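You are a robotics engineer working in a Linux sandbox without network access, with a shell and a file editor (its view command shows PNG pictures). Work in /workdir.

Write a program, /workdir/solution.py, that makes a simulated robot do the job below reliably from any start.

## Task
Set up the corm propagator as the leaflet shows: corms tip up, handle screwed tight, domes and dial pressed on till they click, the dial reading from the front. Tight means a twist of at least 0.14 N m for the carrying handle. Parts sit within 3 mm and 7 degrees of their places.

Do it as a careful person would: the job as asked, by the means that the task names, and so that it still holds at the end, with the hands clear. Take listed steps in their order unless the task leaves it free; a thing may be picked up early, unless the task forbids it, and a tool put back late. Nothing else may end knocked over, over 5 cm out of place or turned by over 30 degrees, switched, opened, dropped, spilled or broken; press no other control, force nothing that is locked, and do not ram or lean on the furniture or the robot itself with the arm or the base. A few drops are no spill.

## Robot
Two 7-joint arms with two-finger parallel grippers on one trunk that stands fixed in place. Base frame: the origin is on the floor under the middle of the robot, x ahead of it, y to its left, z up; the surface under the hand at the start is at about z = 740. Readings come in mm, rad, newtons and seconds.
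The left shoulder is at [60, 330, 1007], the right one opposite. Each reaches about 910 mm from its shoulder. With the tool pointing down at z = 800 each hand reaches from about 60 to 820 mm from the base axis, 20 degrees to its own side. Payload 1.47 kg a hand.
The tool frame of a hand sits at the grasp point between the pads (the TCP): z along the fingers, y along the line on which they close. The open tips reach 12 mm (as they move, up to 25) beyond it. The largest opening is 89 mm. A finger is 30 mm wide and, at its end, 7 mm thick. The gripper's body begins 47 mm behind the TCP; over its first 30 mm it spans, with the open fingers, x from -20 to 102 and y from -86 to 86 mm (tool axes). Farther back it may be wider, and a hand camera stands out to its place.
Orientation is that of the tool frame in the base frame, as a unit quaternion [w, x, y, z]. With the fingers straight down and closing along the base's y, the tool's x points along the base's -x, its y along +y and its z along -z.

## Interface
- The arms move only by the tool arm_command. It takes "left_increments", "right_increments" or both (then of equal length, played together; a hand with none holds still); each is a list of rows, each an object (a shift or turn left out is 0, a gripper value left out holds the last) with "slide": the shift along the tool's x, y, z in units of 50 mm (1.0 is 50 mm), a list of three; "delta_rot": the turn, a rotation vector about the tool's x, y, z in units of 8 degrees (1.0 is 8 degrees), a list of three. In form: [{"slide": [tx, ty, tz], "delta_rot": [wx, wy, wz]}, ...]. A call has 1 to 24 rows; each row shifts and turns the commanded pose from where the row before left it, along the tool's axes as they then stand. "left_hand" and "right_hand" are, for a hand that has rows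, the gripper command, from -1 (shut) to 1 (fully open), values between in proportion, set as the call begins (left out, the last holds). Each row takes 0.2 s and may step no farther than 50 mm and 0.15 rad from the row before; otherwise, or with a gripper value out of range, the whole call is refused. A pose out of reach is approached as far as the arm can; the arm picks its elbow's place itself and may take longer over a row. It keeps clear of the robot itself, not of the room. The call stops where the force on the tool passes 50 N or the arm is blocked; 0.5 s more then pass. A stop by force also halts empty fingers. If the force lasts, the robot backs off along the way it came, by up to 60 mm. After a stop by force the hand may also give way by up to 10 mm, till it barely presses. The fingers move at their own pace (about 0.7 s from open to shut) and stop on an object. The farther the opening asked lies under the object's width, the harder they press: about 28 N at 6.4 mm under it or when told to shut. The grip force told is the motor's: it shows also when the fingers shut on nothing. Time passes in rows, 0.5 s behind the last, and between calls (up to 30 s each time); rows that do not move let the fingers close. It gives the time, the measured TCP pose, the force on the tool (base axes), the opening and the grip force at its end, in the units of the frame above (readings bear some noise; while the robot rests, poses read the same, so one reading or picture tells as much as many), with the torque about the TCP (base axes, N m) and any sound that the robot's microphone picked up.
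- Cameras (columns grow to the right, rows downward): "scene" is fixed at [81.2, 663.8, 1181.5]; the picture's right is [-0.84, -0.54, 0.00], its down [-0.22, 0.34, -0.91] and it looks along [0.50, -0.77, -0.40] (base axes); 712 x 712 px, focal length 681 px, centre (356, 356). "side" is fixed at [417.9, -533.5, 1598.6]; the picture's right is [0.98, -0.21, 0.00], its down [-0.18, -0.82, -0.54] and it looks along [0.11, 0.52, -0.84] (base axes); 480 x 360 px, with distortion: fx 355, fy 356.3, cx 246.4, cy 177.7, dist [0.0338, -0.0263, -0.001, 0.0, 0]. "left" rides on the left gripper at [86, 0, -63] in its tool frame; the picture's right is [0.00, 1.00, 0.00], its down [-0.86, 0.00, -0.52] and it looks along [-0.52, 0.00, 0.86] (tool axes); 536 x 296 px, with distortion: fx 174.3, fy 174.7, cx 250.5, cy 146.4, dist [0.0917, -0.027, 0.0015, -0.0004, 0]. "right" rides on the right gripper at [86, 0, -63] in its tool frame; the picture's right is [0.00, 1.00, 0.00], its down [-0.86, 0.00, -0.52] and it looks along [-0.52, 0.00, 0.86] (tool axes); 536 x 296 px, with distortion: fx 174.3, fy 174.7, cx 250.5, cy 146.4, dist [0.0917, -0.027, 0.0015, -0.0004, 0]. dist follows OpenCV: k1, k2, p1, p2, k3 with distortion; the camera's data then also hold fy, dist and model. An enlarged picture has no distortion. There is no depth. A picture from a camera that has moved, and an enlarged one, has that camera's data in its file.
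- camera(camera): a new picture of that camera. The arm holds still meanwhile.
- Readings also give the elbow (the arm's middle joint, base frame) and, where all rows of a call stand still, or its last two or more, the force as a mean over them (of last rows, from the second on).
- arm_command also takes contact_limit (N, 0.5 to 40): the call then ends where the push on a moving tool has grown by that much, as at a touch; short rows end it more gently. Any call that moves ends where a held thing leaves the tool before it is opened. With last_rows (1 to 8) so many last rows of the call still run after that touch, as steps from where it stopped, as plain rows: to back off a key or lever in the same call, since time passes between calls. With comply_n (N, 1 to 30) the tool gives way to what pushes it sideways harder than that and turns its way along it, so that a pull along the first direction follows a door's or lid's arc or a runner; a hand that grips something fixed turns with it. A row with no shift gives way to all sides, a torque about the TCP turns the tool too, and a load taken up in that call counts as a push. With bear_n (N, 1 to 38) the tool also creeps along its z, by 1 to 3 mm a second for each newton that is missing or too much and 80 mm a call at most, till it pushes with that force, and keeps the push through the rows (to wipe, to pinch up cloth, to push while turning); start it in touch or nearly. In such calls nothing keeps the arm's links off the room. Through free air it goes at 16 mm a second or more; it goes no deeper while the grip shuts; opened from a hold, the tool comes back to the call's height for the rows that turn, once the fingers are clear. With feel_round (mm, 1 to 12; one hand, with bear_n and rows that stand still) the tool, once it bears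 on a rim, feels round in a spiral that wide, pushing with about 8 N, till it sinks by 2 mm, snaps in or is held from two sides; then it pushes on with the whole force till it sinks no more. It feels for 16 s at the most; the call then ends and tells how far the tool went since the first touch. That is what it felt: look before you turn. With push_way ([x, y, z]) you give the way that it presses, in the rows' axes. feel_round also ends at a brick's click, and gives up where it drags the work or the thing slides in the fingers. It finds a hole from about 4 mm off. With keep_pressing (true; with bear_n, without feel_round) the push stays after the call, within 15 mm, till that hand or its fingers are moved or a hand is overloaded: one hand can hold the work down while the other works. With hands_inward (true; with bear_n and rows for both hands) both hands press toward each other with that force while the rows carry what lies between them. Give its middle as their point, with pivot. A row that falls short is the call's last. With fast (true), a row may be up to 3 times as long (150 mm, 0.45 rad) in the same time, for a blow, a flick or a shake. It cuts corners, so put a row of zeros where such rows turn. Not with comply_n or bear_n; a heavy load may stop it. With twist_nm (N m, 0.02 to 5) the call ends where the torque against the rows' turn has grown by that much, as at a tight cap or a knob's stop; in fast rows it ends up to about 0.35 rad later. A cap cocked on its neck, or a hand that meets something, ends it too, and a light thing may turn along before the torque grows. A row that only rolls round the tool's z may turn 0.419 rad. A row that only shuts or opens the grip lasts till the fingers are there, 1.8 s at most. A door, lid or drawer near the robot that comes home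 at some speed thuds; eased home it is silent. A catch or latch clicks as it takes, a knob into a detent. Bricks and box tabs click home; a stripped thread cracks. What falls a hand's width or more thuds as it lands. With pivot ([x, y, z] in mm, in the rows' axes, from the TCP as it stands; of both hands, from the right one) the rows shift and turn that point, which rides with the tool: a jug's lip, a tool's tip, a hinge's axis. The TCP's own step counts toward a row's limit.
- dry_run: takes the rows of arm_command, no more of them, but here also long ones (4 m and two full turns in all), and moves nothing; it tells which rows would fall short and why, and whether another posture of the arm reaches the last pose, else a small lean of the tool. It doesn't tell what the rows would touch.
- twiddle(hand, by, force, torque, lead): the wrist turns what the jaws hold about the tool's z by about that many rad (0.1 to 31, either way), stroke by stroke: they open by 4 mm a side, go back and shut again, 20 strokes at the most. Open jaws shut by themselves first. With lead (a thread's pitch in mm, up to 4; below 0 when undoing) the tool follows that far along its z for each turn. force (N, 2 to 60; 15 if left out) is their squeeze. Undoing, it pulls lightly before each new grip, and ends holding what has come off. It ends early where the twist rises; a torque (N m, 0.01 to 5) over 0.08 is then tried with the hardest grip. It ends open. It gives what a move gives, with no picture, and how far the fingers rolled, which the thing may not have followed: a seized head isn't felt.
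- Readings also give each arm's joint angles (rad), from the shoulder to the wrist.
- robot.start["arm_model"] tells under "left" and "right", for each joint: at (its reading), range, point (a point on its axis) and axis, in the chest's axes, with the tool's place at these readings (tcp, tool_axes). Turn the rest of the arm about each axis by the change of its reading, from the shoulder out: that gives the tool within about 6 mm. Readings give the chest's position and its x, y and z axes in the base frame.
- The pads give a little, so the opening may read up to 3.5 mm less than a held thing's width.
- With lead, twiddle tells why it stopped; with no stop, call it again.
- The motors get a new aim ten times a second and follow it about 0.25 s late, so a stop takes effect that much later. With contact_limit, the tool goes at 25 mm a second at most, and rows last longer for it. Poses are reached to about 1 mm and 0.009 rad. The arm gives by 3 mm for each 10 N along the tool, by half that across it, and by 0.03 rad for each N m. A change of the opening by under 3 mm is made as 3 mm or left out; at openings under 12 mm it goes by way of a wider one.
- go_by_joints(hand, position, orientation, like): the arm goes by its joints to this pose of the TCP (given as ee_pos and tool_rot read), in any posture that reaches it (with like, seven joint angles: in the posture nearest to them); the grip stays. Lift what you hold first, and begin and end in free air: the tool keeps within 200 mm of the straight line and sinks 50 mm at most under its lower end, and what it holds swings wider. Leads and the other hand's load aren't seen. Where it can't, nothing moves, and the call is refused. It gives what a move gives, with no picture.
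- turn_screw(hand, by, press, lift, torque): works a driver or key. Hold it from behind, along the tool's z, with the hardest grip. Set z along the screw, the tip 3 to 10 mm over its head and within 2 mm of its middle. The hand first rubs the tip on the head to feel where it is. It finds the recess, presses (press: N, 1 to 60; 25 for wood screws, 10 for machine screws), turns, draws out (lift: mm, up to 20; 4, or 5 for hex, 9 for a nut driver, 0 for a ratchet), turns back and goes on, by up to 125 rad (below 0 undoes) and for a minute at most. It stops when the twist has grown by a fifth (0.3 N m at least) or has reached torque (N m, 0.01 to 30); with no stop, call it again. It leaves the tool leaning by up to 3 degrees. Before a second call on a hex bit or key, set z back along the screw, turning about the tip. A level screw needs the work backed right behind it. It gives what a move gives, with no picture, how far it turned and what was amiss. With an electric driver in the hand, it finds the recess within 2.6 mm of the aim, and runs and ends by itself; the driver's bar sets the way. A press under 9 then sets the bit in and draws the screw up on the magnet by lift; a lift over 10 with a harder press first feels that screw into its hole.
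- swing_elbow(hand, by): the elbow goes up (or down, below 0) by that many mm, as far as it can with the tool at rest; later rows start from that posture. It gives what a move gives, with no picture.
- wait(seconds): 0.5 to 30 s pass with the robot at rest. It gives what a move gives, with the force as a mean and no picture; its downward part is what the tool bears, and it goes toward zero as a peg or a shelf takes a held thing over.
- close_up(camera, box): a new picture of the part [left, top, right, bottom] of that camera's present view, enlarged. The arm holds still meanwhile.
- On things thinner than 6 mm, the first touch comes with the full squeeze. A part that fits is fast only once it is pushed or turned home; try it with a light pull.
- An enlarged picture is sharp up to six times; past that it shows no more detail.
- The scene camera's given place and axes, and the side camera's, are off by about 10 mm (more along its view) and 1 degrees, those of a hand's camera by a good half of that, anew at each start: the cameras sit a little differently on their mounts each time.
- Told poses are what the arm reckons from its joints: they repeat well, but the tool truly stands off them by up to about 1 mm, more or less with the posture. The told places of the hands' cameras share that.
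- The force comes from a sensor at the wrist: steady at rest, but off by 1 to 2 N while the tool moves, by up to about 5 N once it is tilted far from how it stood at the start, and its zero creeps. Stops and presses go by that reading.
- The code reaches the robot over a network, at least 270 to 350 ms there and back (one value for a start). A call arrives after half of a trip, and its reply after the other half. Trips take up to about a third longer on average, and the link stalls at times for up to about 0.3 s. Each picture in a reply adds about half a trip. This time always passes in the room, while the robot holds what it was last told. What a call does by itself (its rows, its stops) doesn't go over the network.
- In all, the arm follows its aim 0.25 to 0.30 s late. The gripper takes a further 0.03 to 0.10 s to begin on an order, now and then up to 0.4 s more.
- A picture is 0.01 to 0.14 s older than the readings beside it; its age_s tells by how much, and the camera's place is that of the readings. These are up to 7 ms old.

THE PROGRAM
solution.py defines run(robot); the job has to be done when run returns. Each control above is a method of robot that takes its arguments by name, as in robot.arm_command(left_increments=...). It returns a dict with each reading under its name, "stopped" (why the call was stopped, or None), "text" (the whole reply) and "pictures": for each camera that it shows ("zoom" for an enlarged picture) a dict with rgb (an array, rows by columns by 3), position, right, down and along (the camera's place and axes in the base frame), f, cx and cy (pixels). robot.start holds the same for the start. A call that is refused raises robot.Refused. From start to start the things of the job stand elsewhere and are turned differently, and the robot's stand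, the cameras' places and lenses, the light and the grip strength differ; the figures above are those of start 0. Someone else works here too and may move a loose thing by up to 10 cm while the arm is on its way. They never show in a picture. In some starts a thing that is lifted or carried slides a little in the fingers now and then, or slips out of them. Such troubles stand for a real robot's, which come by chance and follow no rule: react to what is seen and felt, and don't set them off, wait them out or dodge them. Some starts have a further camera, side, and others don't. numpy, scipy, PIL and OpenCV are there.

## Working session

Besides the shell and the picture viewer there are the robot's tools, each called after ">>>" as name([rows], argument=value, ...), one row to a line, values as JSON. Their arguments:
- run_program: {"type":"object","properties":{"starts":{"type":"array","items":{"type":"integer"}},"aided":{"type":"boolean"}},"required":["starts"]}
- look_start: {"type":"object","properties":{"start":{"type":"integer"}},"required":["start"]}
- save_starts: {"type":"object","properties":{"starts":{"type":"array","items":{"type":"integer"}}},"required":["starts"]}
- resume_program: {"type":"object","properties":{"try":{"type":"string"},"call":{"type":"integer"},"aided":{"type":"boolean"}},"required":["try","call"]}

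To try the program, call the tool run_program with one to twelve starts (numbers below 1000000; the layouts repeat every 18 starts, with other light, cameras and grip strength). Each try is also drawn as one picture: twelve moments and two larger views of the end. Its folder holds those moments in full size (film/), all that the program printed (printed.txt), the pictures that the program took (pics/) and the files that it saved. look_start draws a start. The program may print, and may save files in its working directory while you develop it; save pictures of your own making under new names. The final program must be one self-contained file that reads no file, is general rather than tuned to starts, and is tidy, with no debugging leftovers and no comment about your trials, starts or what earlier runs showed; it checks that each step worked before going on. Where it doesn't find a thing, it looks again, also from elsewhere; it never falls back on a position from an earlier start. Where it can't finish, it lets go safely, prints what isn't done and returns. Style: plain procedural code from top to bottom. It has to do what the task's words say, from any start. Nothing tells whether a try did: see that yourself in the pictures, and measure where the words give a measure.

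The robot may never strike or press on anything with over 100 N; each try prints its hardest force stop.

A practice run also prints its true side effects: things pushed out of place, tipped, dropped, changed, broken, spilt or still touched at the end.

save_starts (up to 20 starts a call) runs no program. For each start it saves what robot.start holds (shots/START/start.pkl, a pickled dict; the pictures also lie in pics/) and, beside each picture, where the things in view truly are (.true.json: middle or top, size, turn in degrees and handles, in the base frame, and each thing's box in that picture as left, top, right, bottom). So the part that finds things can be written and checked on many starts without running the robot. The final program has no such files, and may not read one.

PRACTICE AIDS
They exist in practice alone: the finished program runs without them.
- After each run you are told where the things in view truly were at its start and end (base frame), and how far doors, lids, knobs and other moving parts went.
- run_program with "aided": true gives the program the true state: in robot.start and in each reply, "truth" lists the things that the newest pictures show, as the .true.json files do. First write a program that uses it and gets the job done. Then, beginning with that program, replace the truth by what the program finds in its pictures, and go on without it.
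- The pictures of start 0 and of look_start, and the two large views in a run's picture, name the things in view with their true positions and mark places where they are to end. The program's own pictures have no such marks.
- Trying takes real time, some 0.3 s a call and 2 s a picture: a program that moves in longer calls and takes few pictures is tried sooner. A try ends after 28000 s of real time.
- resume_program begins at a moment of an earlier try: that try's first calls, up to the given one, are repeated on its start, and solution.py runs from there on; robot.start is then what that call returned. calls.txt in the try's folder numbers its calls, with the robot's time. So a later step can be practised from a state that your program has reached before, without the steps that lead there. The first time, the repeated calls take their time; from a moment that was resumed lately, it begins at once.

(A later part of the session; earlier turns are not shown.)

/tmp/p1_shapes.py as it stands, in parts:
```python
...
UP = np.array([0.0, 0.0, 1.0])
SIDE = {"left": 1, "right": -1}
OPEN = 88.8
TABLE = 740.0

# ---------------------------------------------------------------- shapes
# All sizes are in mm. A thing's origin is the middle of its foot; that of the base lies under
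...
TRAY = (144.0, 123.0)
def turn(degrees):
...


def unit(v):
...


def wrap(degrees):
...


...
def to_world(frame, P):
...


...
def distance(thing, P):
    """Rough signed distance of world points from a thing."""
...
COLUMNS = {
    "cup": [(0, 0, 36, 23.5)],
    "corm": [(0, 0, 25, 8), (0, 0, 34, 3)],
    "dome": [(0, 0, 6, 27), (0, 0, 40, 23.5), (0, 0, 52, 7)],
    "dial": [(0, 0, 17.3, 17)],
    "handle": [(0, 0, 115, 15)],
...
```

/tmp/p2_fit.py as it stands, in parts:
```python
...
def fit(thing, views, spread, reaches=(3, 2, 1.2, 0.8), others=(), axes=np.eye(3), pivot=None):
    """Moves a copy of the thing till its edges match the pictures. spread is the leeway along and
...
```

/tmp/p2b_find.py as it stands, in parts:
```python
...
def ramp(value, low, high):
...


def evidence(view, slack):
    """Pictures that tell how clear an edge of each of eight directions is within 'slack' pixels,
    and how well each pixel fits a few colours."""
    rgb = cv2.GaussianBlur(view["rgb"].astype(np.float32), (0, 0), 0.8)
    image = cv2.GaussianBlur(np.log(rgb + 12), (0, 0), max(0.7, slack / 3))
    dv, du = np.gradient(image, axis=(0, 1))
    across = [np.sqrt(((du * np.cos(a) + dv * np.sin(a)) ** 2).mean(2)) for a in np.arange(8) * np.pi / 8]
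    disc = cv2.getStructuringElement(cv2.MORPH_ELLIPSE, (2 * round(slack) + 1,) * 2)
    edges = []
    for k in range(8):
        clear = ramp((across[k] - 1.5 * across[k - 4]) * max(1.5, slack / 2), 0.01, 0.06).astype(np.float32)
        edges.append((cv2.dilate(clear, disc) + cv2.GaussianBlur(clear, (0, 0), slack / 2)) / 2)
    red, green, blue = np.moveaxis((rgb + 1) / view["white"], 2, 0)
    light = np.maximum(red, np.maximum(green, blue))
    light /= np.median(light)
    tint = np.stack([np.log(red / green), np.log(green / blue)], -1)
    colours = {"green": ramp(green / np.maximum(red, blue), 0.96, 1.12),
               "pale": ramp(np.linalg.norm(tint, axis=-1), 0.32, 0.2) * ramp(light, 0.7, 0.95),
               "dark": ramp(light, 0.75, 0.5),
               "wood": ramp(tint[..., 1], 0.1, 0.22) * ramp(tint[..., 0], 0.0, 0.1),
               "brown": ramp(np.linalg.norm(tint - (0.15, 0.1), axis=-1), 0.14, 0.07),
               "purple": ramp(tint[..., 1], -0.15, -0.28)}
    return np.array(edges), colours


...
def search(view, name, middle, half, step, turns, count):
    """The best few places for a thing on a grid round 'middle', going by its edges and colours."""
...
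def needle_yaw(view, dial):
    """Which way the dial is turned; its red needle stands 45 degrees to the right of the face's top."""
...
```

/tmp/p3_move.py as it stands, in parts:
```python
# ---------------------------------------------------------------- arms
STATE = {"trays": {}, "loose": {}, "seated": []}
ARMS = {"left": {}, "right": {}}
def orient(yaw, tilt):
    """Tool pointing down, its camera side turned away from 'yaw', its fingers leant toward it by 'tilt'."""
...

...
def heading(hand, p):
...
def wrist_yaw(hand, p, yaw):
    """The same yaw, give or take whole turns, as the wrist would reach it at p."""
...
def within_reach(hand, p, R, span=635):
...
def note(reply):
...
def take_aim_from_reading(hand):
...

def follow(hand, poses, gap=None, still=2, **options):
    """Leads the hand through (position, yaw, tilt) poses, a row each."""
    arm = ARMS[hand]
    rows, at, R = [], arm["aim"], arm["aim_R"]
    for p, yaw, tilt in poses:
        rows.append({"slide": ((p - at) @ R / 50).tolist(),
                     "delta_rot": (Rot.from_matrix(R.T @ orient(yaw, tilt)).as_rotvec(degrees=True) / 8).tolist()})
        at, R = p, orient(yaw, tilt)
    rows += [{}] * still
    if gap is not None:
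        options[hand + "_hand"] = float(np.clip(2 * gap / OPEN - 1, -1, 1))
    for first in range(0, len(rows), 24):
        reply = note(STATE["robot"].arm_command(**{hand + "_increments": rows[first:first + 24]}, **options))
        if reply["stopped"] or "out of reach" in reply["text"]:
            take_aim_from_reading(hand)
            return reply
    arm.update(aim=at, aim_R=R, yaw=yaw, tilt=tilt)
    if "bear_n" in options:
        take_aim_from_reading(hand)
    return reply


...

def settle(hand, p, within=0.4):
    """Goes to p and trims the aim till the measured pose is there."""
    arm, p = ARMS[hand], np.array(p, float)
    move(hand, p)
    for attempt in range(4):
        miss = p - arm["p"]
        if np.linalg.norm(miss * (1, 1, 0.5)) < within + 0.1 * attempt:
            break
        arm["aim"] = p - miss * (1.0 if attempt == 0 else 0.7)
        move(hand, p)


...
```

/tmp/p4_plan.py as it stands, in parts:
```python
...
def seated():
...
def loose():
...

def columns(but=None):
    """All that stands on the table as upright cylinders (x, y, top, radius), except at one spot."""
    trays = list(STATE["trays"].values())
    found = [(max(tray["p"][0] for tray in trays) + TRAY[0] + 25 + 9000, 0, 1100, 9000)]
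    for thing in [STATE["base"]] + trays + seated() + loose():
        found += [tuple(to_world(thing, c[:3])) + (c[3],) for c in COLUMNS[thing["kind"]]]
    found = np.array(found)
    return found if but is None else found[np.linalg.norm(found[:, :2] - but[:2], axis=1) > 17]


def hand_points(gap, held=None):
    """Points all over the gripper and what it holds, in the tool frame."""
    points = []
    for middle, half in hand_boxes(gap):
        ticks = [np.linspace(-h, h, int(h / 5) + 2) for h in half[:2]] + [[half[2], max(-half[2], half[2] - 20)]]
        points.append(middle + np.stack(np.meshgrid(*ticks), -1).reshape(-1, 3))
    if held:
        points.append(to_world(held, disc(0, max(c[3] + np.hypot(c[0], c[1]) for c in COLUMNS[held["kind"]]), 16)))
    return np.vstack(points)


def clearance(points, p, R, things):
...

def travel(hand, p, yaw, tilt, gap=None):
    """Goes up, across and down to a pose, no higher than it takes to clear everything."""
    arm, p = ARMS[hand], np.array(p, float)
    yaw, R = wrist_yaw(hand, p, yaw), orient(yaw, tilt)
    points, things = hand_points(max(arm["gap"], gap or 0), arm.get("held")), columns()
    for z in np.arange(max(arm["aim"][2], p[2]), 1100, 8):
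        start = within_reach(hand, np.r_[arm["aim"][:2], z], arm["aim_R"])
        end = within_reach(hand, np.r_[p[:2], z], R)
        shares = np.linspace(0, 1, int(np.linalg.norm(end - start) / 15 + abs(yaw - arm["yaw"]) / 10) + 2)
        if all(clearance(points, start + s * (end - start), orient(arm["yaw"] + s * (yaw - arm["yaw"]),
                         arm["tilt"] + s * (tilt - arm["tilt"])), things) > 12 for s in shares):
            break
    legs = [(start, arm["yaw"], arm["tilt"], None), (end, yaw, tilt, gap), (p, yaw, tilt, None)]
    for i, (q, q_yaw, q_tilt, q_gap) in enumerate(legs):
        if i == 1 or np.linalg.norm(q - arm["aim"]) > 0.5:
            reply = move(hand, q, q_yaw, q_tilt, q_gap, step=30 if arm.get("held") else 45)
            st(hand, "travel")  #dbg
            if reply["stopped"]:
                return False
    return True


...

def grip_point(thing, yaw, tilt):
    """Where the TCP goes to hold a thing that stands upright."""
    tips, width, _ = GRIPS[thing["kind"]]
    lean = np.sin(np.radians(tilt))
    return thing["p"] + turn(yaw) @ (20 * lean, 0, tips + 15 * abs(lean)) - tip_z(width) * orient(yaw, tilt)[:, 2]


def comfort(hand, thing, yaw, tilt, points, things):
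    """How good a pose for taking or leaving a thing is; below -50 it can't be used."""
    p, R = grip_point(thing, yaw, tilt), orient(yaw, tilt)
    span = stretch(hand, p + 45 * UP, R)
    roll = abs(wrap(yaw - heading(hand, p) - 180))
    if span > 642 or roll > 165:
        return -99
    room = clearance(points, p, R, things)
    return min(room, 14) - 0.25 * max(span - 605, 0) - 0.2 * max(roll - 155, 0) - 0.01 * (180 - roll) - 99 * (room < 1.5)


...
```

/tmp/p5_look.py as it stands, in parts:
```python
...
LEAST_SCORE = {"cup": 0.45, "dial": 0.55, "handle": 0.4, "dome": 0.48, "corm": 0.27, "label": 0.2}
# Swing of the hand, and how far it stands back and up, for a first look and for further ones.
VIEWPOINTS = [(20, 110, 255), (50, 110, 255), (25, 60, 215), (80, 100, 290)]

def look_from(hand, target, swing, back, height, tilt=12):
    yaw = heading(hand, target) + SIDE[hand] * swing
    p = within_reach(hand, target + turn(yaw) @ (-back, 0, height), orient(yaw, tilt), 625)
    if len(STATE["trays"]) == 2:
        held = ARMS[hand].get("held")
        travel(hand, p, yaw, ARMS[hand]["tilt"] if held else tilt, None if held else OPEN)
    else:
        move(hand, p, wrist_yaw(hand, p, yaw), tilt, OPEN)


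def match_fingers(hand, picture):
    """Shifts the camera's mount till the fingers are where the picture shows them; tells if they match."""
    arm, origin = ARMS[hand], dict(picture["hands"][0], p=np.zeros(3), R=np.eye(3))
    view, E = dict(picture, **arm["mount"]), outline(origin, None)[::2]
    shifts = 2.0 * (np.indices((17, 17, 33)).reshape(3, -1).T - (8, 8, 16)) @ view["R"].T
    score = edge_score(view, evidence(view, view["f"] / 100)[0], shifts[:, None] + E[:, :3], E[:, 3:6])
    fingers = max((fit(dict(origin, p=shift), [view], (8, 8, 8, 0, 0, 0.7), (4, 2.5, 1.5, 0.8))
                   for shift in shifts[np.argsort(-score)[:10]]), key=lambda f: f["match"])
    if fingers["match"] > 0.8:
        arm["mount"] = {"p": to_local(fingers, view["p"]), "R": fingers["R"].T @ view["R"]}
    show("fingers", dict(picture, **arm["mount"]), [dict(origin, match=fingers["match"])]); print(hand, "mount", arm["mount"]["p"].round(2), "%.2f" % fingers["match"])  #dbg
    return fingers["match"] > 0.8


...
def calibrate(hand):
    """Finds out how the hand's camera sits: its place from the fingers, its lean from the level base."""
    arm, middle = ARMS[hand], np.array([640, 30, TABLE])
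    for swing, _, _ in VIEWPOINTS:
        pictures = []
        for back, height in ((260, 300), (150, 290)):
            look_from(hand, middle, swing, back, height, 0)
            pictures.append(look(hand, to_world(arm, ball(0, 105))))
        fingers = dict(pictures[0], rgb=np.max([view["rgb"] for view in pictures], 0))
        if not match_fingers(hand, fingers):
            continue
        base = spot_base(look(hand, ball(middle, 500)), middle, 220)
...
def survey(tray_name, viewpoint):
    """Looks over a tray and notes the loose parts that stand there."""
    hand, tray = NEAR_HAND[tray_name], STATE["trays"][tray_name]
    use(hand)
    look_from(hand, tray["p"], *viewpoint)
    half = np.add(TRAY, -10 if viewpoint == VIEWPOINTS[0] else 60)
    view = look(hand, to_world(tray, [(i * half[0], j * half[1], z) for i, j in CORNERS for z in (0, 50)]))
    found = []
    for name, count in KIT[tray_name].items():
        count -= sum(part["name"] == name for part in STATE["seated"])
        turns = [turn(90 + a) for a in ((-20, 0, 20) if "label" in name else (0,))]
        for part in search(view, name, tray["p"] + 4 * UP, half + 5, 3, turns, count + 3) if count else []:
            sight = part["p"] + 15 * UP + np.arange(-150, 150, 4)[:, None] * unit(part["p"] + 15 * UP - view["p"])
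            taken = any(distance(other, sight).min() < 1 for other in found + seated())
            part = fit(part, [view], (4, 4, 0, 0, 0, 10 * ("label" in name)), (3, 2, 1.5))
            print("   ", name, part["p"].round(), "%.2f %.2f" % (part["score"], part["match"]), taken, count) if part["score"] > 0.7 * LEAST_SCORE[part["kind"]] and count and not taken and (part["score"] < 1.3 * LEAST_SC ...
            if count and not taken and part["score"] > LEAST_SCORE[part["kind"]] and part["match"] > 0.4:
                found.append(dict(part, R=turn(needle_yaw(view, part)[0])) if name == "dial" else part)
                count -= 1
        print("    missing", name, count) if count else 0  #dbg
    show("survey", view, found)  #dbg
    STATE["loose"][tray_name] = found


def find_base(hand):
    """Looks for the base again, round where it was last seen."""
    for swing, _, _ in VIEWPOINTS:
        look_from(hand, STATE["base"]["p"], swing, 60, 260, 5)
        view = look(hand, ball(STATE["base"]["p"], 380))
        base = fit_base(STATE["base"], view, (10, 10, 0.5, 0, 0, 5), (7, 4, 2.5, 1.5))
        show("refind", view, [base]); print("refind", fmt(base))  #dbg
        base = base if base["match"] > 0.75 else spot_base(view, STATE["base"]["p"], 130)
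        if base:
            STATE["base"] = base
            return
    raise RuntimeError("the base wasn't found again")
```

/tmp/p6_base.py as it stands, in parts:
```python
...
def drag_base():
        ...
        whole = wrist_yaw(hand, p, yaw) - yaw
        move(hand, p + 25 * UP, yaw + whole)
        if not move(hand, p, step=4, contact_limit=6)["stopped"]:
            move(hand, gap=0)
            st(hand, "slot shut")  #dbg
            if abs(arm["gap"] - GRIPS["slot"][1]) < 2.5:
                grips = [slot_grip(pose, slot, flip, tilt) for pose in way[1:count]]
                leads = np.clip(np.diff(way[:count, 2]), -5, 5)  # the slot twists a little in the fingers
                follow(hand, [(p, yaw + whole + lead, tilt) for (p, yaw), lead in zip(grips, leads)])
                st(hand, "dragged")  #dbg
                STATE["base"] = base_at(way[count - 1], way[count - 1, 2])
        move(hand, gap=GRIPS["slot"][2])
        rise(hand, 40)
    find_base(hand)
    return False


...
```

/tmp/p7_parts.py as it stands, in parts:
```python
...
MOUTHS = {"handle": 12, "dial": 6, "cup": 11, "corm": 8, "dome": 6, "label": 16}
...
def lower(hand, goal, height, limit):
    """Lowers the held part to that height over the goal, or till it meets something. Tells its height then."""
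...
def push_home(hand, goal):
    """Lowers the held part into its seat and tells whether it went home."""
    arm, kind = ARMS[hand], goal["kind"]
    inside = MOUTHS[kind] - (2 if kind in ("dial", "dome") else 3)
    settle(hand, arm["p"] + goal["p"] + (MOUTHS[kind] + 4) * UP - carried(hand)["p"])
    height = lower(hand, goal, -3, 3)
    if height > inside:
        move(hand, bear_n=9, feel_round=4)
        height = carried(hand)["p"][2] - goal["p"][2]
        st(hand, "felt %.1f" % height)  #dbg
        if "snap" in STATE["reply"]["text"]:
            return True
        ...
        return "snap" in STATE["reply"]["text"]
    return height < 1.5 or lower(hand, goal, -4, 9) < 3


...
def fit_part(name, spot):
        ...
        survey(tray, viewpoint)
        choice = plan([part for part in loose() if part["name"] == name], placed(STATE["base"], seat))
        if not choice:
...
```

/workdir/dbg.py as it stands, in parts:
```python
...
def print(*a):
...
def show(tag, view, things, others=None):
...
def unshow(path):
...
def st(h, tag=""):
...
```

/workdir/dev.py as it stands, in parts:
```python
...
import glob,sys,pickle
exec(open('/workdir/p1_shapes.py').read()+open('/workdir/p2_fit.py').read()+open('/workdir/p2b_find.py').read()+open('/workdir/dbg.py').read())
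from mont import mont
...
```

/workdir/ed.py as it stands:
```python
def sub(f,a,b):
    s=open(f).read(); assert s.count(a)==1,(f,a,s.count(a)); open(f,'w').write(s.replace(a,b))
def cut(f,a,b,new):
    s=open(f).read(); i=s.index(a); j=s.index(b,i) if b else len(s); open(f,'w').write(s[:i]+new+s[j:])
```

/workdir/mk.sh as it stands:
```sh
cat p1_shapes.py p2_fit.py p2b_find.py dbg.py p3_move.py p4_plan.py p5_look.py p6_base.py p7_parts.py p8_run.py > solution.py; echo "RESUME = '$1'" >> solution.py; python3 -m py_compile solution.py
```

```bash
cd /workdir; python3 - <<'E'
from ed import *
sub('p2b_find.py','"wood": ramp(tint[..., 1], 0.1, 0.22) * ramp(tint[..., 0], 0.0, 0.1),','"wood": ramp(tint[..., 1], 0.08, 0.17) * ramp(tint[..., 0], -0.06, 0.03),')
E
cat > t1.py <<'E'
from dev import *
KIT = {"brown tray": {"cup": 4, "dark corm": 2, "pale corm": 2},
       "purple tray": {"dial": 1, "handle": 1, "dome": 4, "white label": 2, "black label": 2}}
fs=[]
for run in sorted(glob.glob('runs/02[1-6]*')):
    a=sorted(glob.glob(run+'/d*_survey.pkl'))
    fs+=a[:2]+a[9:10]+a[11:12]
for f in fs:
    v,things,_=unshow(f)
    if not things: continue
    tray="brown tray" if any(t["kind"] in("cup","corm") for t in things) else "purple tray"
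    out=[]
    cen=v["p"]+v["R"][:,2]*(744-v["p"][2])/v["R"][2,2]
    P=np.array([t["p"] for t in things]); 
    # ray through picture middle
    d=v["R"]@np.array([(v["rgb"].shape[1]/2-v["cx"])/v["f"],(v["rgb"].shape[0]/2-v["cy"])/v["fy"],1]); cen=v["p"]+d*(744-v["p"][2])/d[2]
    for name,count in KIT[tray].items():
        if name in("cup","dial","dark corm"): continue
        turns = [turn(90 + a) for a in ((-20, 0, 20) if "label" in name else (0,))]
        c=search(v,name,cen+(15,0,0),np.add(TRAY,10),3,turns,count+3)
        tr=[x["score"] for x in c if any(t["name"]==name and np.linalg.norm(t["p"]-x["p"])<8 for t in things)]
        fa=[x["score"] for x in c if not any(t["name"]==name and np.linalg.norm(t["p"]-x["p"])<8 for t in things)]
        out.append("%s %s|%s"%(name[:6],"%.2f"%min(tr) if tr else "-"," ".join("%.2f"%x for x in fa[:3])))
    print(f[5:21],"  ".join(out),flush=True)
E
time python3 t1.py
```

```text
021_start10/d004 handle -|0.33 0.32 0.28  dome -|0.36 0.36 0.34  white  -|0.36 0.32 0.32  black  -|0.27 0.24 0.21
021_start10/d008 handle -|0.67 0.31 0.28  dome -|0.72 0.70 0.66  white  -|0.35 0.34 0.18  black  -|0.45 0.35 0.33
021_start11/d004 handle -|0.27 0.24 0.23  dome -|0.38 0.35 0.32  white  -|0.26 0.23 0.23  black  -|0.17 0.16 0.14
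021_start11/d008 handle -|0.69 0.32 0.29  dome -|0.71 0.71 0.69  white  -|0.39 0.37 0.22  black  -|0.41 0.33 0.33
021_start12/d004 handle -|0.27 0.26 0.26  dome -|0.37 0.32 0.30  white  -|0.17 0.16 0.16  black  -|0.22 0.16 0.15
021_start12/d008 handle -|0.61 0.29 0.25  dome -|0.77 0.74 0.73  white  -|0.38 0.35 0.19  black  -|0.33 0.32 0.31
021_start13/d004 handle -|0.27 0.23 0.22  dome -|0.44 0.37 0.26  white  -|0.21 0.20 0.16  black  -|0.17 0.13 0.13
021_start13/d008 handle -|0.58 0.30 0.27  dome -|0.67 0.66 0.65  white  -|0.38 0.27 0.21  black  -|0.37 0.33 0.31
021_start14/d004 handle -|0.32 0.30 0.27  dome -|0.45 0.40 0.36  white  -|0.42 0.32 0.31  black  -|0.29 0.28 0.21
021_start14/d008 handle -|0.64 0.24 0.23  dome -|0.68 0.66 0.65  white  -|0.31 0.30 0.16  black  -|0.34 0.33 0.31
021_start17/d004 handle -|0.25 0.25 0.24  dome -|0.39 0.35 0.31  white  -|0.26 0.24 0.22  black  -|0.20 0.19 0.17
021_start17/d008 handle -|0.65 0.29 0.28  dome -|0.70 0.70 0.67  white  -|0.29 0.22 0.22  black  -|0.44 0.42 0.38
021_start22/d004 handle -|0.35 0.30 0.29  dome -|0.47 0.37 0.33  white  -|0.25 0.20 0.19  black  -|0.32 0.23 0.19
021_start22/d008 handle -|0.52 0.30 0.24  dome -|0.72 0.64 0.64  white  -|0.34 0.31 0.30  black  -|0.59 0.38 0.26
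021_start23/d004 handle -|0.31 0.26 0.26  dome -|0.44 0.36 0.34  white  -|0.18 0.18 0.17  black  -|0.19 0.17 0.16
021_start23/d008 handle -|0.58 0.22 0.22  dome -|0.74 0.70 0.69  white  -|0.29 0.26 0.18  black  -|0.43 0.40 0.38
021_start9/d004_ handle -|0.31 0.27 0.24  dome -|0.32 0.31 0.28  white  -|0.31 0.26 0.25  black  -|0.15 0.15 0.14
021_start9/d008_ handle -|0.59 0.30 0.28  dome -|0.73 0.72 0.67  white  -|0.35 0.31 0.12  black  -|0.31 0.31 0.28
022_start10/d015 handle 0.77|0.30 0.28 0.25  dome 0.59|0.37 0.36 0.32  white  0.43|0.18 0.18 0.14  black  0.59|0.22 0.18 0.14
022_start10/d016 pale c 0.54|0.22 0.18 0.08
023_start10/d001 handle 0.78|0.29 0.27 0.26  dome 0.59|0.36 0.34 0.34  white  0.46|0.18 0.16 0.13  black  0.55|0.17 0.14 0.13
023_start10/d007 handle -|0.27 0.27 0.26  dome 0.59|0.34 0.33 0.33  white  0.46|0.18 0.17 0.16  black  0.49|0.13 0.13 0.12
024_start10/d001 pale c 0.49|0.25 0.15 0.07
024_start10/d007 pale c 0.60|0.21 0.15 0.07
024_start10/d055 handle -|0.28 0.26 0.25  dome -|0.26 0.21 0.17  white  0.44|0.17 0.14 0.11  black  0.41|0.13 0.12 0.12
024_start10/d067 handle -|0.29 0.26 0.25  dome -|0.19 0.17 0.15  white  -|0.24 0.13 0.11  black  0.43|0.13 0.12 0.10
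025_start18/d015 handle 0.66|0.35 0.28 0.27  dome 0.65|0.37 0.35 0.33  white  0.55|0.30 0.23 0.22  black  0.42|0.13 0.12 0.10
025_start18/d016 pale c 0.46|0.22 0.18 0.10
025_start19/d015 handle 0.67|0.23 0.22 0.22  dome 0.59|0.36 0.33 0.30  white  0.27|0.19 0.14 0.10  black  0.40|0.21 0.21 0.16
025_start19/d016 pale c 0.56|0.30 0.14 0.09
025_start20/d015 handle 0.68|0.27 0.26 0.25  dome 0.59|0.36 0.30 0.29  white  0.40|0.24 0.19 0.12  black  0.57|0.17 0.14 0.09
025_start20/d016 pale c -|0.41 0.37 0.23
025_start20/d050 pale c -|0.41 0.34 0.24
025_start20/d052 pale c -|0.33 0.30 0.14
025_start22/d015 handle 0.66|0.33 0.32 0.32  dome 0.59|0.35 0.33 0.32  white  0.44|0.27 0.24 0.23  black  0.33|0.13 0.13 0.11
025_start22/d016 pale c 0.39|0.24 0.24 0.08
025_start22/d052 pale c 0.45|0.15 0.14 0.06
025_start22/d062 pale c 0.48|0.22 0.07 0.07
025_start23/d015 handle 0.73|0.23 0.22 0.21  dome 0.59|0.32 0.22 0.21  white  0.37|0.23 0.13 0.12  black  0.58|0.31 0.26 0.13
025_start23/d016 pale c 0.53|0.58 0.28 0.20
025_start31/d015 handle 0.70|0.23 0.22 0.22  dome 0.63|0.35 0.34 0.34  white  0.36|0.20 0.18 0.12  black  0.37|0.19 0.12 0.12
025_start31/d016 pale c 0.58|0.27 0.15 0.11
025_start31/d054 pale c 0.47|0.25 0.15 0.06
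025_start31/d064 pale c -|0.14 0.06 0.06
026_start23/d015 handle 0.68|0.24 0.22 0.21  dome 0.56|0.33 0.29 0.26  white  0.29|0.21 0.17 0.12  black  0.57|0.19 0.15 0.13
026_start23/d016 pale c 0.56|0.54 0.27 0.15
real	0m26.680s
user	0m31.378s
sys	0m3.030s
```

```bash
cd /workdir; python3 - <<'E'
from ed import *
cut('p3_move.py','def follow(','def settle(','''def follow(hand, poses, gap=None, step=45.0, **options):
    """Leads the hand in straight lines through poses (x, y, z, yaw, tilt)."""
    arm = ARMS[hand]
    way = [np.r_[arm["aim"], arm["yaw"], arm["tilt"]]]
    for pose in poses:
        change = pose - way[-1]
        count = np.ceil(max(1, np.linalg.norm(change[:3]) / step, np.linalg.norm(change[3:]) / 7.5))
        way += list(np.linspace(way[-1], pose, int(count) + 1)[1:])
    rows, p, R = [], arm["aim"], arm["aim_R"]
    for pose in way[1:]:
        rotation = Rot.from_matrix(R.T @ orient(*pose[3:])).as_rotvec(degrees=True)
        rows.append({"slide": ((pose[:3] - p) @ R / 50).tolist(), "delta_rot": (rotation / 8).tolist()})
        p, R = pose[:3], orient(*pose[3:])
    rows += [{}, {}]
    if gap is not None:
        options[hand + "_hand"] = float(np.clip(2 * gap / OPEN - 1, -1, 1))
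    for first in range(0, len(rows), 24):
        reply = note(STATE["robot"].arm_command(**{hand + "_increments": rows[first:first + 24]}, **options))
        if reply["stopped"] or "out of reach" in reply["text"]:
            take_aim_from_reading(hand)
            return reply
    arm.update(aim=p, aim_R=R, yaw=way[-1][3], tilt=way[-1][4])
    if "bear_n" in options:
        take_aim_from_reading(hand)
    return reply


def move(hand, p=None, yaw=None, tilt=None, gap=None, **options):
    """Goes straight to a pose; what is left out stays as it is."""
    arm = ARMS[hand]
    pose = np.r_[arm["aim"] if p is None else p, arm["yaw"] if yaw is None else yaw, arm["tilt"] if tilt is None else tilt]
    return follow(hand, [pose], gap, **options)


def swing(hand, p, yaw, tilt):
    """Goes by the joints to a pose high over the table and ends with the elbow up, if the arm can."""
    side, ahead = SIDE[hand], heading(hand, p)
    like = [np.radians(-side * ahead), 0, 0, 1.9, 0, 1.3, np.radians(side * (yaw - ahead) - 180)]
    x, y, z, w = Rot.from_matrix(orient(yaw, tilt)).as_quat()
    try:
        note(STATE["robot"].go_by_joints(hand=hand, position=p.tolist(), orientation=[w, x, y, z], like=like))
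    except STATE["robot"].Refused as e:
        print("SWING REFUSED", hand, p.round(), yaw, tilt, ARMS[hand]["p"], ARMS[hand]["joints"], e)  #dbg
        return
    ARMS[hand].pop("yaw")
    take_aim_from_reading(hand)
    st(hand, "swing %s" % (ARMS[hand]["p"] - p).round(1))  #dbg


''')
cut('p4_plan.py','def columns(','def hand_points(','''def columns(but=None):
    """All that stands on the table as upright cylinders (x, y, top, radius), except at one spot.
    The first one is for the leaflet behind the trays."""
    trays = list(STATE["trays"].values())
    found = [(max([tray["p"][0] for tray in trays], default=700) + TRAY[0] + 25 + 9000, 0, 1100, 9000)]
    for thing in trays + loose() + ([STATE["base"]] + seated() if STATE["base"] else []):
        found += [tuple(to_world(thing, c[:3])) + (c[3],) for c in COLUMNS[thing["kind"]]]
    found = np.array(found)
    return found if but is None else found[np.linalg.norm(found[:, :2] - but[:2], axis=1) > 17]


''')
cut('p4_plan.py','def travel(','def grip_point(','''def shaft(hand, p, yaw, tilt, z):
    """Poses straight up from p to the height z, drawn toward the shoulder where the arm falls short."""
    heights = np.linspace(p[2], z, int(abs(z - p[2]) / 25) + 2)
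    return [np.r_[within_reach(hand, np.r_[p[:2], h], orient(yaw, tilt), 641), yaw, tilt] for h in heights]


def rise(hand, by, **options):
    arm = ARMS[hand]
    return follow(hand, shaft(hand, arm["aim"], arm["yaw"], arm["tilt"], arm["aim"][2] + by)[1:], **options)


def travel(hand, p, yaw, tilt, gap=None):
    """Goes up, across and down to a pose. An empty hand goes far ways by its joints; any other way
    runs no higher than it takes to clear everything. Tells whether nothing stopped it."""
    arm, p = ARMS[hand], np.array(p, float)
    yaw, held = wrist_yaw(hand, p, yaw), arm.get("held")
    if not held and (abs(yaw - arm["yaw"]) > 60 or np.linalg.norm((p - arm["aim"])[:2]) > 200 or abs(arm["joints"][2]) > 0.8):
        if arm["aim"][2] < HIGH - 1 and rise(hand, HIGH - arm["aim"][2])["stopped"]:
            return False
        swing(hand, within_reach(hand, np.r_[p[:2], max(p[2], HIGH)], orient(yaw, tilt)), yaw, tilt)
    points, things = hand_points(max(arm["gap"], gap or 0), held), columns()
    for z in np.arange(max(arm["aim"][2], p[2]), 1100, 8):
        up, down = shaft(hand, arm["aim"], arm["yaw"], arm["tilt"], z), shaft(hand, p, yaw, tilt, z)[::-1]
        across = np.linspace(up[-1], down[0], int(np.linalg.norm(down[0] - up[-1]) / 12) + 2)
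        if z >= HIGH or all(clearance(points, pose[:3], orient(*pose[3:]), things) > 12 for pose in across):
            break
    for poses, opening in ((up[1:], None), (down[:1], gap), (down[1:], None)):
        if opening or np.linalg.norm(poses[-1] - np.r_[arm["aim"], arm["yaw"], arm["tilt"]]) > 0.5:
            reply = follow(hand, poses, opening, step=30 if held else 45)
            st(hand, "travel")  #dbg
            if reply["stopped"]:
                return False
    return True


def park(hand):
    p = np.array([460, 430 * SIDE[hand], 1020.0])
    if np.linalg.norm(ARMS[hand]["p"] - p) > 20:
        travel(hand, p, 45 * SIDE[hand], 0)


def use(hand):
    """Makes room for this hand."""
    park("left" if hand == "right" else "right")


''')
sub('p4_plan.py','''    roll = abs(wrap(yaw - heading(hand, p) - 180))
    if span > 642 or roll > 165:
        return -99
    room = clearance(points, p, R, things)
    return min(room, 14) - 0.25 * max(span - 605, 0) - 0.2 * max(roll - 155, 0) - 0.01 * (180 - roll) - 99 * (room < 1.5)
''','''    roll = SIDE[hand] * (wrist_yaw(hand, p, yaw) - heading(hand, p)) - 180
    if span > 640 or abs(roll) > 165:
        return -99
    room = clearance(points, p, R, things)
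    strain = 0.25 * max(span - 605, 0) + 0.2 * max(abs(roll) - 155, 0) + 0.01 * (roll + 180)
    return min(room, 14) - strain - 99 * (room < 1.5)
''')
sub('p3_move.py','STATE = {"trays": {}, "loose": {}, "seated": []}','STATE = {"base": None, "trays": {}, "loose": {}, "seated": []}')
sub('p1_shapes.py','TABLE = 740.0\n','TABLE = 740.0\nHIGH = 980.0\n')
cut('p5_look.py','def look_from(','def match_fingers(','''def look_from(hand, target, aside, back, height, tilt=12):
    yaw, held = heading(hand, target) + SIDE[hand] * aside, ARMS[hand].get("held")
    tilt = ARMS[hand]["tilt"] if held else tilt
    p = within_reach(hand, target + turn(yaw) @ (-back, 0, height), orient(yaw, tilt), 625)
    travel(hand, p, yaw, tilt, None if held else OPEN)


''')
s=open('p5_look.py').read().replace('for swing, _, _','for aside, _, _').replace(', swing, ',', aside, ').replace('# Swing of the hand','# Turn of the hand'); open('p5_look.py','w').write(s)
cut('p5_look.py','    found = []\n    for name, count in KIT','def find_base(','''    wanted = {name: count - sum(part["name"] == name for part in STATE["seated"]) for name, count in KIT[tray_name].items()}
    guesses, found = [], []
    for name in filter(wanted.get, wanted):
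        turns = [turn(90 + a) for a in ((-20, 0, 20) if "label" in name else (0,))]
        guesses += search(view, name, tray["p"] + 4 * UP, half + 5, 3, turns, wanted[name] + 3)
    for part in sorted(guesses, key=lambda guess: -guess["score"]):
        if not wanted[part["name"]] or part["score"] < LEAST_SCORE[part["kind"]]:
            continue
        sight = part["p"] + 15 * UP + np.arange(-150, 150, 4)[:, None] * unit(part["p"] + 15 * UP - view["p"])
        part = fit(part, [view], (4, 4, 0, 0, 0, 10 * (part["kind"] == "label")), (3, 2, 1.5))
        if part["match"] > 0.4 and all(distance(other, sight).min() > 1 for other in found + seated()):
            found.append(dict(part, R=turn(needle_yaw(view, part)[0])) if part["kind"] == "dial" else part)
            wanted[part["name"]] -= 1
    show("survey", view, found)  #dbg
    print("    missing", {k: v for k, v in wanted.items() if v}) if any(wanted.values()) else 0  #dbg
    print("    weak", [(p["name"], p["p"].round().tolist(), round(float(p["score"]), 2)) for p in found if p["score"] < 1.2 * LEAST_SCORE[p["kind"]]]) if any(p["score"] < 1.2 * LEAST_SCORE[p["kind"]] for p in found) else 0  #dbg
    for part in STATE["loose"].get(tray_name, []):
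        if wanted[part["name"]] and all(np.linalg.norm(part["p"] - other["p"]) > 15 for other in found):
            found.append(dict(part, unseen=True))
    STATE["loose"][tray_name] = found


''')
sub('p6_base.py','follow(hand, [(p, yaw + whole + lead, tilt) for (p, yaw), lead in zip(grips, leads)])','follow(hand, [np.r_[p, yaw + whole + lead, tilt] for (p, yaw), lead in zip(grips, leads)])')
sub('p7_parts.py','[part for part in loose() if part["name"] == name]','[part for part in loose() if part["name"] == name and not part.get("unseen")]')
sub('p7_parts.py','return height < 1.5 or lower(hand, goal, -4, 9) < 3','return height < 1.5 or lower(hand, goal, -4, 9) < MOUTHS[kind] - 4')
E
grep -n "still=" p*.py; sh mk.sh
```

```text
(no output)
```

>>> run_program(starts=[18,19,20,22,23,21], aided=true)

```text
start 18: the program ran to its end; ended at 1342 s after 647 calls; force stops 0; side effects: none; picture: runs/027_start18/film.png
truly, at the start (base frame, mm): propagator base middle [578.0, -25.0, 756.0], turned 28.0 degrees; green cup middle [578.0, 317.0, 762.0], turned -90.0 degrees; dark corm middle [487.0, 350.0, 761.0], turned -90.0 degrees; black corm label middle [460.0, -235.0, 769.0], turned -90.0 degrees; green cup middle [578.0, 227.0, 762.0], turned -90.0 degrees; pale corm middle [486.0, 298.0, 761.0], turned -90.0 degrees; white corm label middle [503.0, -235.0, 769.0], turned -90.0 degrees; green cup middle [661.0, 316.0, 762.0], turned -90.0 degrees; dark corm middle [486.0, 194.0, 761.0], turned -90.0 degrees; black corm label middle [460.0, -300.0, 769.0], turned -90.0 degrees; green cup middle [684.0, 238.0, 762.0], turned -108.0 degrees; pale corm middle [486.0, 246.0, 761.0], turned -90.0 degrees; white corm label middle [503.0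, -300.0, 769.0], turned -90.0 degrees; clear dome middle [577.0, -265.0, 770.0], turned -90.0 degrees; clear dome middle [577.0, -355.0, 770.0], turned -90.0 degrees; clear dome middle [675.0, -248.0, 770.0], turned -169.0 degrees
truly, at the end (base frame, mm): propagator base middle [495.0, -2.0, 756.0], turned -90.0 degrees; green cup middle [553.0, -46.0, 774.0], turned 9.0 degrees; dark corm middle [469.0, 43.0, 798.0], turned -179.0 degrees; black corm label middle [468.0, 97.0, 781.0], turned -90.0 degrees; green cup middle [552.0, 44.0, 774.0], turned 127.0 degrees; pale corm middle [469.0, -47.0, 798.0], turned -101.0 degrees; white corm label middle [467.0, -102.0, 781.0], turned -90.0 degrees; green cup middle [468.0, -47.0, 774.0], turned -81.0 degrees; dark corm middle [551.0, 43.0, 798.0], turned 160.0 degrees; black corm label middle [550.0, 98.0, 781.0], turned -90.0 degrees; green cup middle [468.0, 43.0, 774.0], turned 152.0 degrees; pale corm middle [553.0, -45.0, 798.0], turned 1.0 degrees; white corm label middle [553.0, -101.0, 781.0], turned -89.0 degrees; clear dome middle [553.0, -46.0, 812.0], turned -80.0 degrees; clear dome middle [552.0, 44.0, 812.0], turned -49.0 degrees; clear dome middle [468.0, 43.0, 812.0], turned -148.0 degrees

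start 19: the program ran to its end; ended at 1197 s after 598 calls; force stops 0; side effects: none; picture: runs/027_start19/film.png
truly, at the start (base frame, mm): propagator base middle [544.0, 86.0, 756.0], turned 82.0 degrees; green cup middle [527.0, 415.0, 762.0], turned -90.0 degrees; dark corm middle [435.0, 448.0, 761.0], turned -90.0 degrees; black corm label middle [410.0, -135.0, 769.0], turned -90.0 degrees; green cup middle [527.0, 325.0, 762.0], turned -90.0 degrees; pale corm middle [435.0, 396.0, 761.0], turned -90.0 degrees; white corm label middle [453.0, -135.0, 769.0], turned -90.0 degrees; green cup middle [610.0, 415.0, 762.0], turned -90.0 degrees; dark corm middle [435.0, 292.0, 761.0], turned -90.0 degrees; black corm label middle [410.0, -200.0, 769.0], turned -90.0 degrees; green cup middle [620.0, 346.0, 762.0], turned 5.0 degrees; pale corm middle [435.0, 344.0, 761.0], turned -90.0 degrees; white corm label middle [453.0, -200.0, 769.0], turned -90.0 degrees; clear dome middle [523.0, -181.0, 770.0], turned -69.0 degrees; clear dome middle [527.0, -255.0, 770.0], turned -90.0 degrees; clear dome middle [605.0, -156.0, 770.0], turned -15.0 degrees
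truly, at the end (base frame, mm): propagator base middle [498.0, 48.0, 756.0], turned -90.0 degrees; green cup middle [555.0, 4.0, 774.0], turned 0.0 degrees; dark corm middle [472.0, 94.0, 798.0], turned -61.0 degrees; black corm label middle [554.0, 148.0, 781.0], turned -90.0 degrees; green cup middle [556.0, 93.0, 774.0], turned 103.0 degrees; pale corm middle [472.0, 3.0, 798.0], turned -109.0 degrees; white corm label middle [470.0, -53.0, 781.0], turned -90.0 degrees; green cup middle [472.0, 3.0, 774.0], turned -159.0 degrees; dark corm middle [555.0, 94.0, 798.0], turned 69.0 degrees; black corm label middle [471.0, 148.0, 781.0], turned -90.0 degrees; green cup middle [472.0, 93.0, 774.0], turned -25.0 degrees; pale corm middle [555.0, 4.0, 798.0], turned -10.0 degrees; white corm label middle [556.0, -52.0, 781.0], turned -90.0 degrees; clear dome middle [472.0, 3.0, 812.0], turned -48.0 degrees; clear dome middle [472.0, 93.0, 812.0], turned -81.0 degrees; clear dome middle [555.0, 4.0, 812.0], turned -16.0 degrees

start 20: the program ran to its end; ended at 1202 s after 598 calls; force stops 0; side effects: none; picture: runs/027_start20/film.png
truly, at the start (base frame, mm): propagator base middle [602.0, 18.0, 756.0], turned -92.0 degrees; green cup middle [561.0, 369.0, 762.0], turned -93.0 degrees; dark corm middle [471.0, 407.0, 761.0], turned -93.0 degrees; black corm label middle [460.0, -185.0, 769.0], turned -90.0 degrees; green cup middle [574.0, 245.0, 762.0], turned 79.0 degrees; pale corm middle [468.0, 355.0, 761.0], turned -93.0 degrees; white corm label middle [503.0, -185.0, 769.0], turned -90.0 degrees; green cup middle [644.0, 365.0, 762.0], turned -93.0 degrees; dark corm middle [463.0, 251.0, 761.0], turned -93.0 degrees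; black corm label middle [460.0, -250.0, 769.0], turned -90.0 degrees; green cup middle [648.0, 224.0, 762.0], turned 101.0 degrees; pale corm middle [466.0, 303.0, 761.0], turned -93.0 degrees; white corm label middle [503.0, -250.0, 769.0], turned -90.0 degrees; clear dome middle [577.0, -215.0, 770.0], turned -90.0 degrees; clear dome middle [577.0, -305.0, 770.0], turned -90.0 degrees; clear dome middle [660.0, -215.0, 770.0], turned -90.0 degrees
truly, at the end (base frame, mm): propagator base middle [503.0, 1.0, 756.0], turned -90.0 degrees; green cup middle [561.0, -43.0, 774.0], turned 6.0 degrees; dark corm middle [477.0, 47.0, 798.0], turned -63.0 degrees; black corm label middle [477.0, 100.0, 781.0], turned -90.0 degrees; green cup middle [477.0, -44.0, 774.0], turned 110.0 degrees; pale corm middle [561.0, -44.0, 798.0], turned -14.0 degrees; white corm label middle [476.0, -99.0, 781.0], turned -90.0 degrees; green cup middle [561.0, 47.0, 774.0], turned 108.0 degrees; dark corm middle [561.0, 46.0, 798.0], turned 68.0 degrees; black corm label middle [560.0, 101.0, 781.0], turned -90.0 degrees; green cup middle [477.0, 46.0, 774.0], turned 71.0 degrees; pale corm middle [476.0, -44.0, 798.0], turned -103.0 degrees; white corm label middle [560.0, -98.0, 781.0], turned -90.0 degrees; clear dome middle [477.0, -44.0, 812.0], turned -59.0 degrees; clear dome middle [477.0, 46.0, 812.0], turned -70.0 degrees; clear dome middle [561.0, -43.0, 812.0], turned -81.0 degrees

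start 22: the program ran to its end; ended at 1218 s after 611 calls; force stops 0; side effects: none; picture: runs/027_start22/film.png
truly, at the start (base frame, mm): propagator base middle [740.0, -29.0, 756.0], turned -90.0 degrees; green cup middle [674.0, 311.0, 762.0], turned -87.0 degrees; dark corm middle [581.0, 338.0, 761.0], turned -87.0 degrees; black corm label middle [560.0, -235.0, 769.0], turned -90.0 degrees; green cup middle [679.0, 221.0, 762.0], turned -87.0 degrees; pale corm middle [584.0, 286.0, 761.0], turned -87.0 degrees; white corm label middle [603.0, -235.0, 769.0], turned -90.0 degrees; green cup middle [757.0, 315.0, 762.0], turned -87.0 degrees; dark corm middle [590.0, 183.0, 761.0], turned -87.0 degrees; black corm label middle [560.0, -300.0, 769.0], turned -90.0 degrees; green cup middle [762.0, 226.0, 762.0], turned -87.0 degrees; pale corm middle [587.0, 235.0, 761.0], turned -87.0 degrees; white corm label middle [603.0, -300.0, 769.0], turned -90.0 degrees; clear dome middle [677.0, -265.0, 770.0], turned -90.0 degrees; clear dome middle [677.0, -355.0, 770.0], turned -90.0 degrees; clear dome middle [760.0, -265.0, 770.0], turned -90.0 degrees
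truly, at the end (base frame, mm): propagator base middle [607.0, -3.0, 756.0], turned -91.0 degrees; green cup middle [665.0, 41.0, 774.0], turned -43.0 degrees; dark corm middle [582.0, 43.0, 798.0], turned -58.0 degrees; black corm label middle [582.0, 98.0, 781.0], turned -92.0 degrees; green cup middle [663.0, -49.0, 774.0], turned -118.0 degrees; pale corm middle [580.0, -47.0, 798.0], turned -97.0 degrees; white corm label middle [577.0, -102.0, 781.0], turned -92.0 degrees; green cup middle [582.0, 43.0, 774.0], turned -8.0 degrees; dark corm middle [666.0, 40.0, 798.0], turned 70.0 degrees; black corm label middle [666.0, 96.0, 781.0], turned -91.0 degrees; green cup middle [580.0, -47.0, 774.0], turned -27.0 degrees; pale corm middle [664.0, -50.0, 798.0], turned 22.0 degrees; white corm label middle [661.0, -105.0, 781.0], turned -91.0 degrees; clear dome middle [663.0, -49.0, 812.0], turned -86.0 degrees; clear dome middle [580.0, -47.0, 812.0], turned -61.0 degrees; clear dome middle [665.0, 41.0, 812.0], turned -62.0 degrees

start 23: the program ran to its end; ended at 1243 s after 616 calls; force stops 0; side effects: none; picture: runs/027_start23/film.png
truly, at the start (base frame, mm): propagator base middle [676.0, 135.0, 756.0], turned -84.0 degrees; green cup middle [677.0, 465.0, 762.0], turned -90.0 degrees; dark corm middle [585.0, 498.0, 761.0], turned -90.0 degrees; black corm label middle [560.0, -85.0, 769.0], turned -90.0 degrees; green cup middle [677.0, 375.0, 762.0], turned -90.0 degrees; pale corm middle [585.0, 446.0, 761.0], turned -90.0 degrees; white corm label middle [603.0, -85.0, 769.0], turned -90.0 degrees; green cup middle [760.0, 465.0, 762.0], turned -90.0 degrees; dark corm middle [585.0, 342.0, 761.0], turned -90.0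 degrees; black corm label middle [560.0, -150.0, 769.0], turned -90.0 degrees; green cup middle [781.0, 325.0, 762.0], turned -28.0 degrees; pale corm middle [585.0, 394.0, 761.0], turned -90.0 degrees; white corm label middle [603.0, -150.0, 769.0], turned -90.0 degrees; clear dome middle [685.0, -103.0, 770.0], turned -77.0 degrees; clear dome middle [677.0, -205.0, 770.0], turned -90.0 degrees; clear dome middle [760.0, -115.0, 770.0], turned -90.0 degrees
truly, at the end (base frame, mm): propagator base middle [570.0, 100.0, 756.0], turned -90.0 degrees; green cup middle [626.0, 145.0, 774.0], turned 94.0 degrees; dark corm middle [543.0, 144.0, 798.0], turned -60.0 degrees; black corm label middle [628.0, 200.0, 781.0], turned -90.0 degrees; green cup middle [628.0, 55.0, 774.0], turned 9.0 degrees; pale corm middle [628.0, 55.0, 798.0], turned -21.0 degrees; white corm label middle [544.0, 0.0, 781.0], turned -90.0 degrees; green cup middle [544.0, 56.0, 774.0], turned -46.0 degrees; dark corm middle [620.0, 146.0, 798.0], turned 66.0 degrees; black corm label middle [544.0, 200.0, 781.0], turned 90.0 degrees; green cup middle [543.0, 145.0, 774.0], turned -138.0 degrees; pale corm middle [544.0, 56.0, 798.0], turned -110.0 degrees; white corm label middle [629.0, 0.0, 781.0], turned -90.0 degrees; clear dome middle [628.0, 55.0, 812.0], turned -77.0 degrees; clear dome middle [544.0, 56.0, 812.0], turned -60.0 degrees; clear dome middle [626.0, 145.0, 812.0], turned -70.0 degrees

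start 21: the program ran to its end; ended at 1261 s after 603 calls; force stops 0; side effects: none; picture: runs/027_start21/film.png
truly, at the start (base frame, mm): propagator base middle [627.0, -72.0, 756.0], turned 98.0 degrees; green cup middle [613.0, 276.0, 762.0], turned -82.0 degrees; dark corm middle [518.0, 295.0, 761.0], turned -82.0 degrees; black corm label middle [510.0, -285.0, 769.0], turned -90.0 degrees; green cup middle [643.0, 146.0, 762.0], turned -57.0 degrees; pale corm middle [525.0, 244.0, 761.0], turned -82.0 degrees; white corm label middle [553.0, -285.0, 769.0], turned -90.0 degrees; green cup middle [696.0, 288.0, 762.0], turned -82.0 degrees; dark corm middle [540.0, 141.0, 761.0], turned -82.0 degrees; black corm label middle [510.0, -350.0, 769.0], turned -90.0 degrees; green cup middle [708.0, 199.0, 762.0], turned -82.0 degrees; pale corm middle [533.0, 193.0, 761.0], turned -82.0 degrees; white corm label middle [553.0, -350.0, 769.0], turned -90.0 degrees; clear dome middle [632.0, -333.0, 770.0], turned 8.0 degrees; clear dome middle [627.0, -405.0, 770.0], turned -90.0 degrees; clear dome middle [710.0, -315.0, 770.0], turned -90.0 degrees
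truly, at the end (base frame, mm): propagator base middle [518.0, -51.0, 756.0], turned -91.0 degrees; green cup middle [574.0, -97.0, 774.0], turned 30.0 degrees; dark corm middle [493.0, -5.0, 798.0], turned 175.0 degrees; black corm label middle [494.0, 50.0, 781.0], turned -92.0 degrees; green cup middle [492.0, -5.0, 774.0], turned -80.0 degrees; pale corm middle [490.0, -94.0, 798.0], turned -84.0 degrees; white corm label middle [490.0, -150.0, 781.0], turned -92.0 degrees; green cup middle [490.0, -95.0, 774.0], turned -54.0 degrees; dark corm middle [576.0, -7.0, 798.0], turned 157.0 degrees; black corm label middle [577.0, 48.0, 781.0], turned -92.0 degrees; green cup middle [576.0, -7.0, 774.0], turned 128.0 degrees; pale corm middle [573.0, -97.0, 798.0], turned 20.0 degrees; white corm label middle [573.0, -153.0, 781.0], turned -92.0 degrees; clear dome middle [574.0, -97.0, 812.0], turned 28.0 degrees; clear dome middle [490.0, -95.0, 812.0], turned -52.0 degrees; clear dome middle [576.0, -7.0, 812.0], turned -51.0 degrees
```

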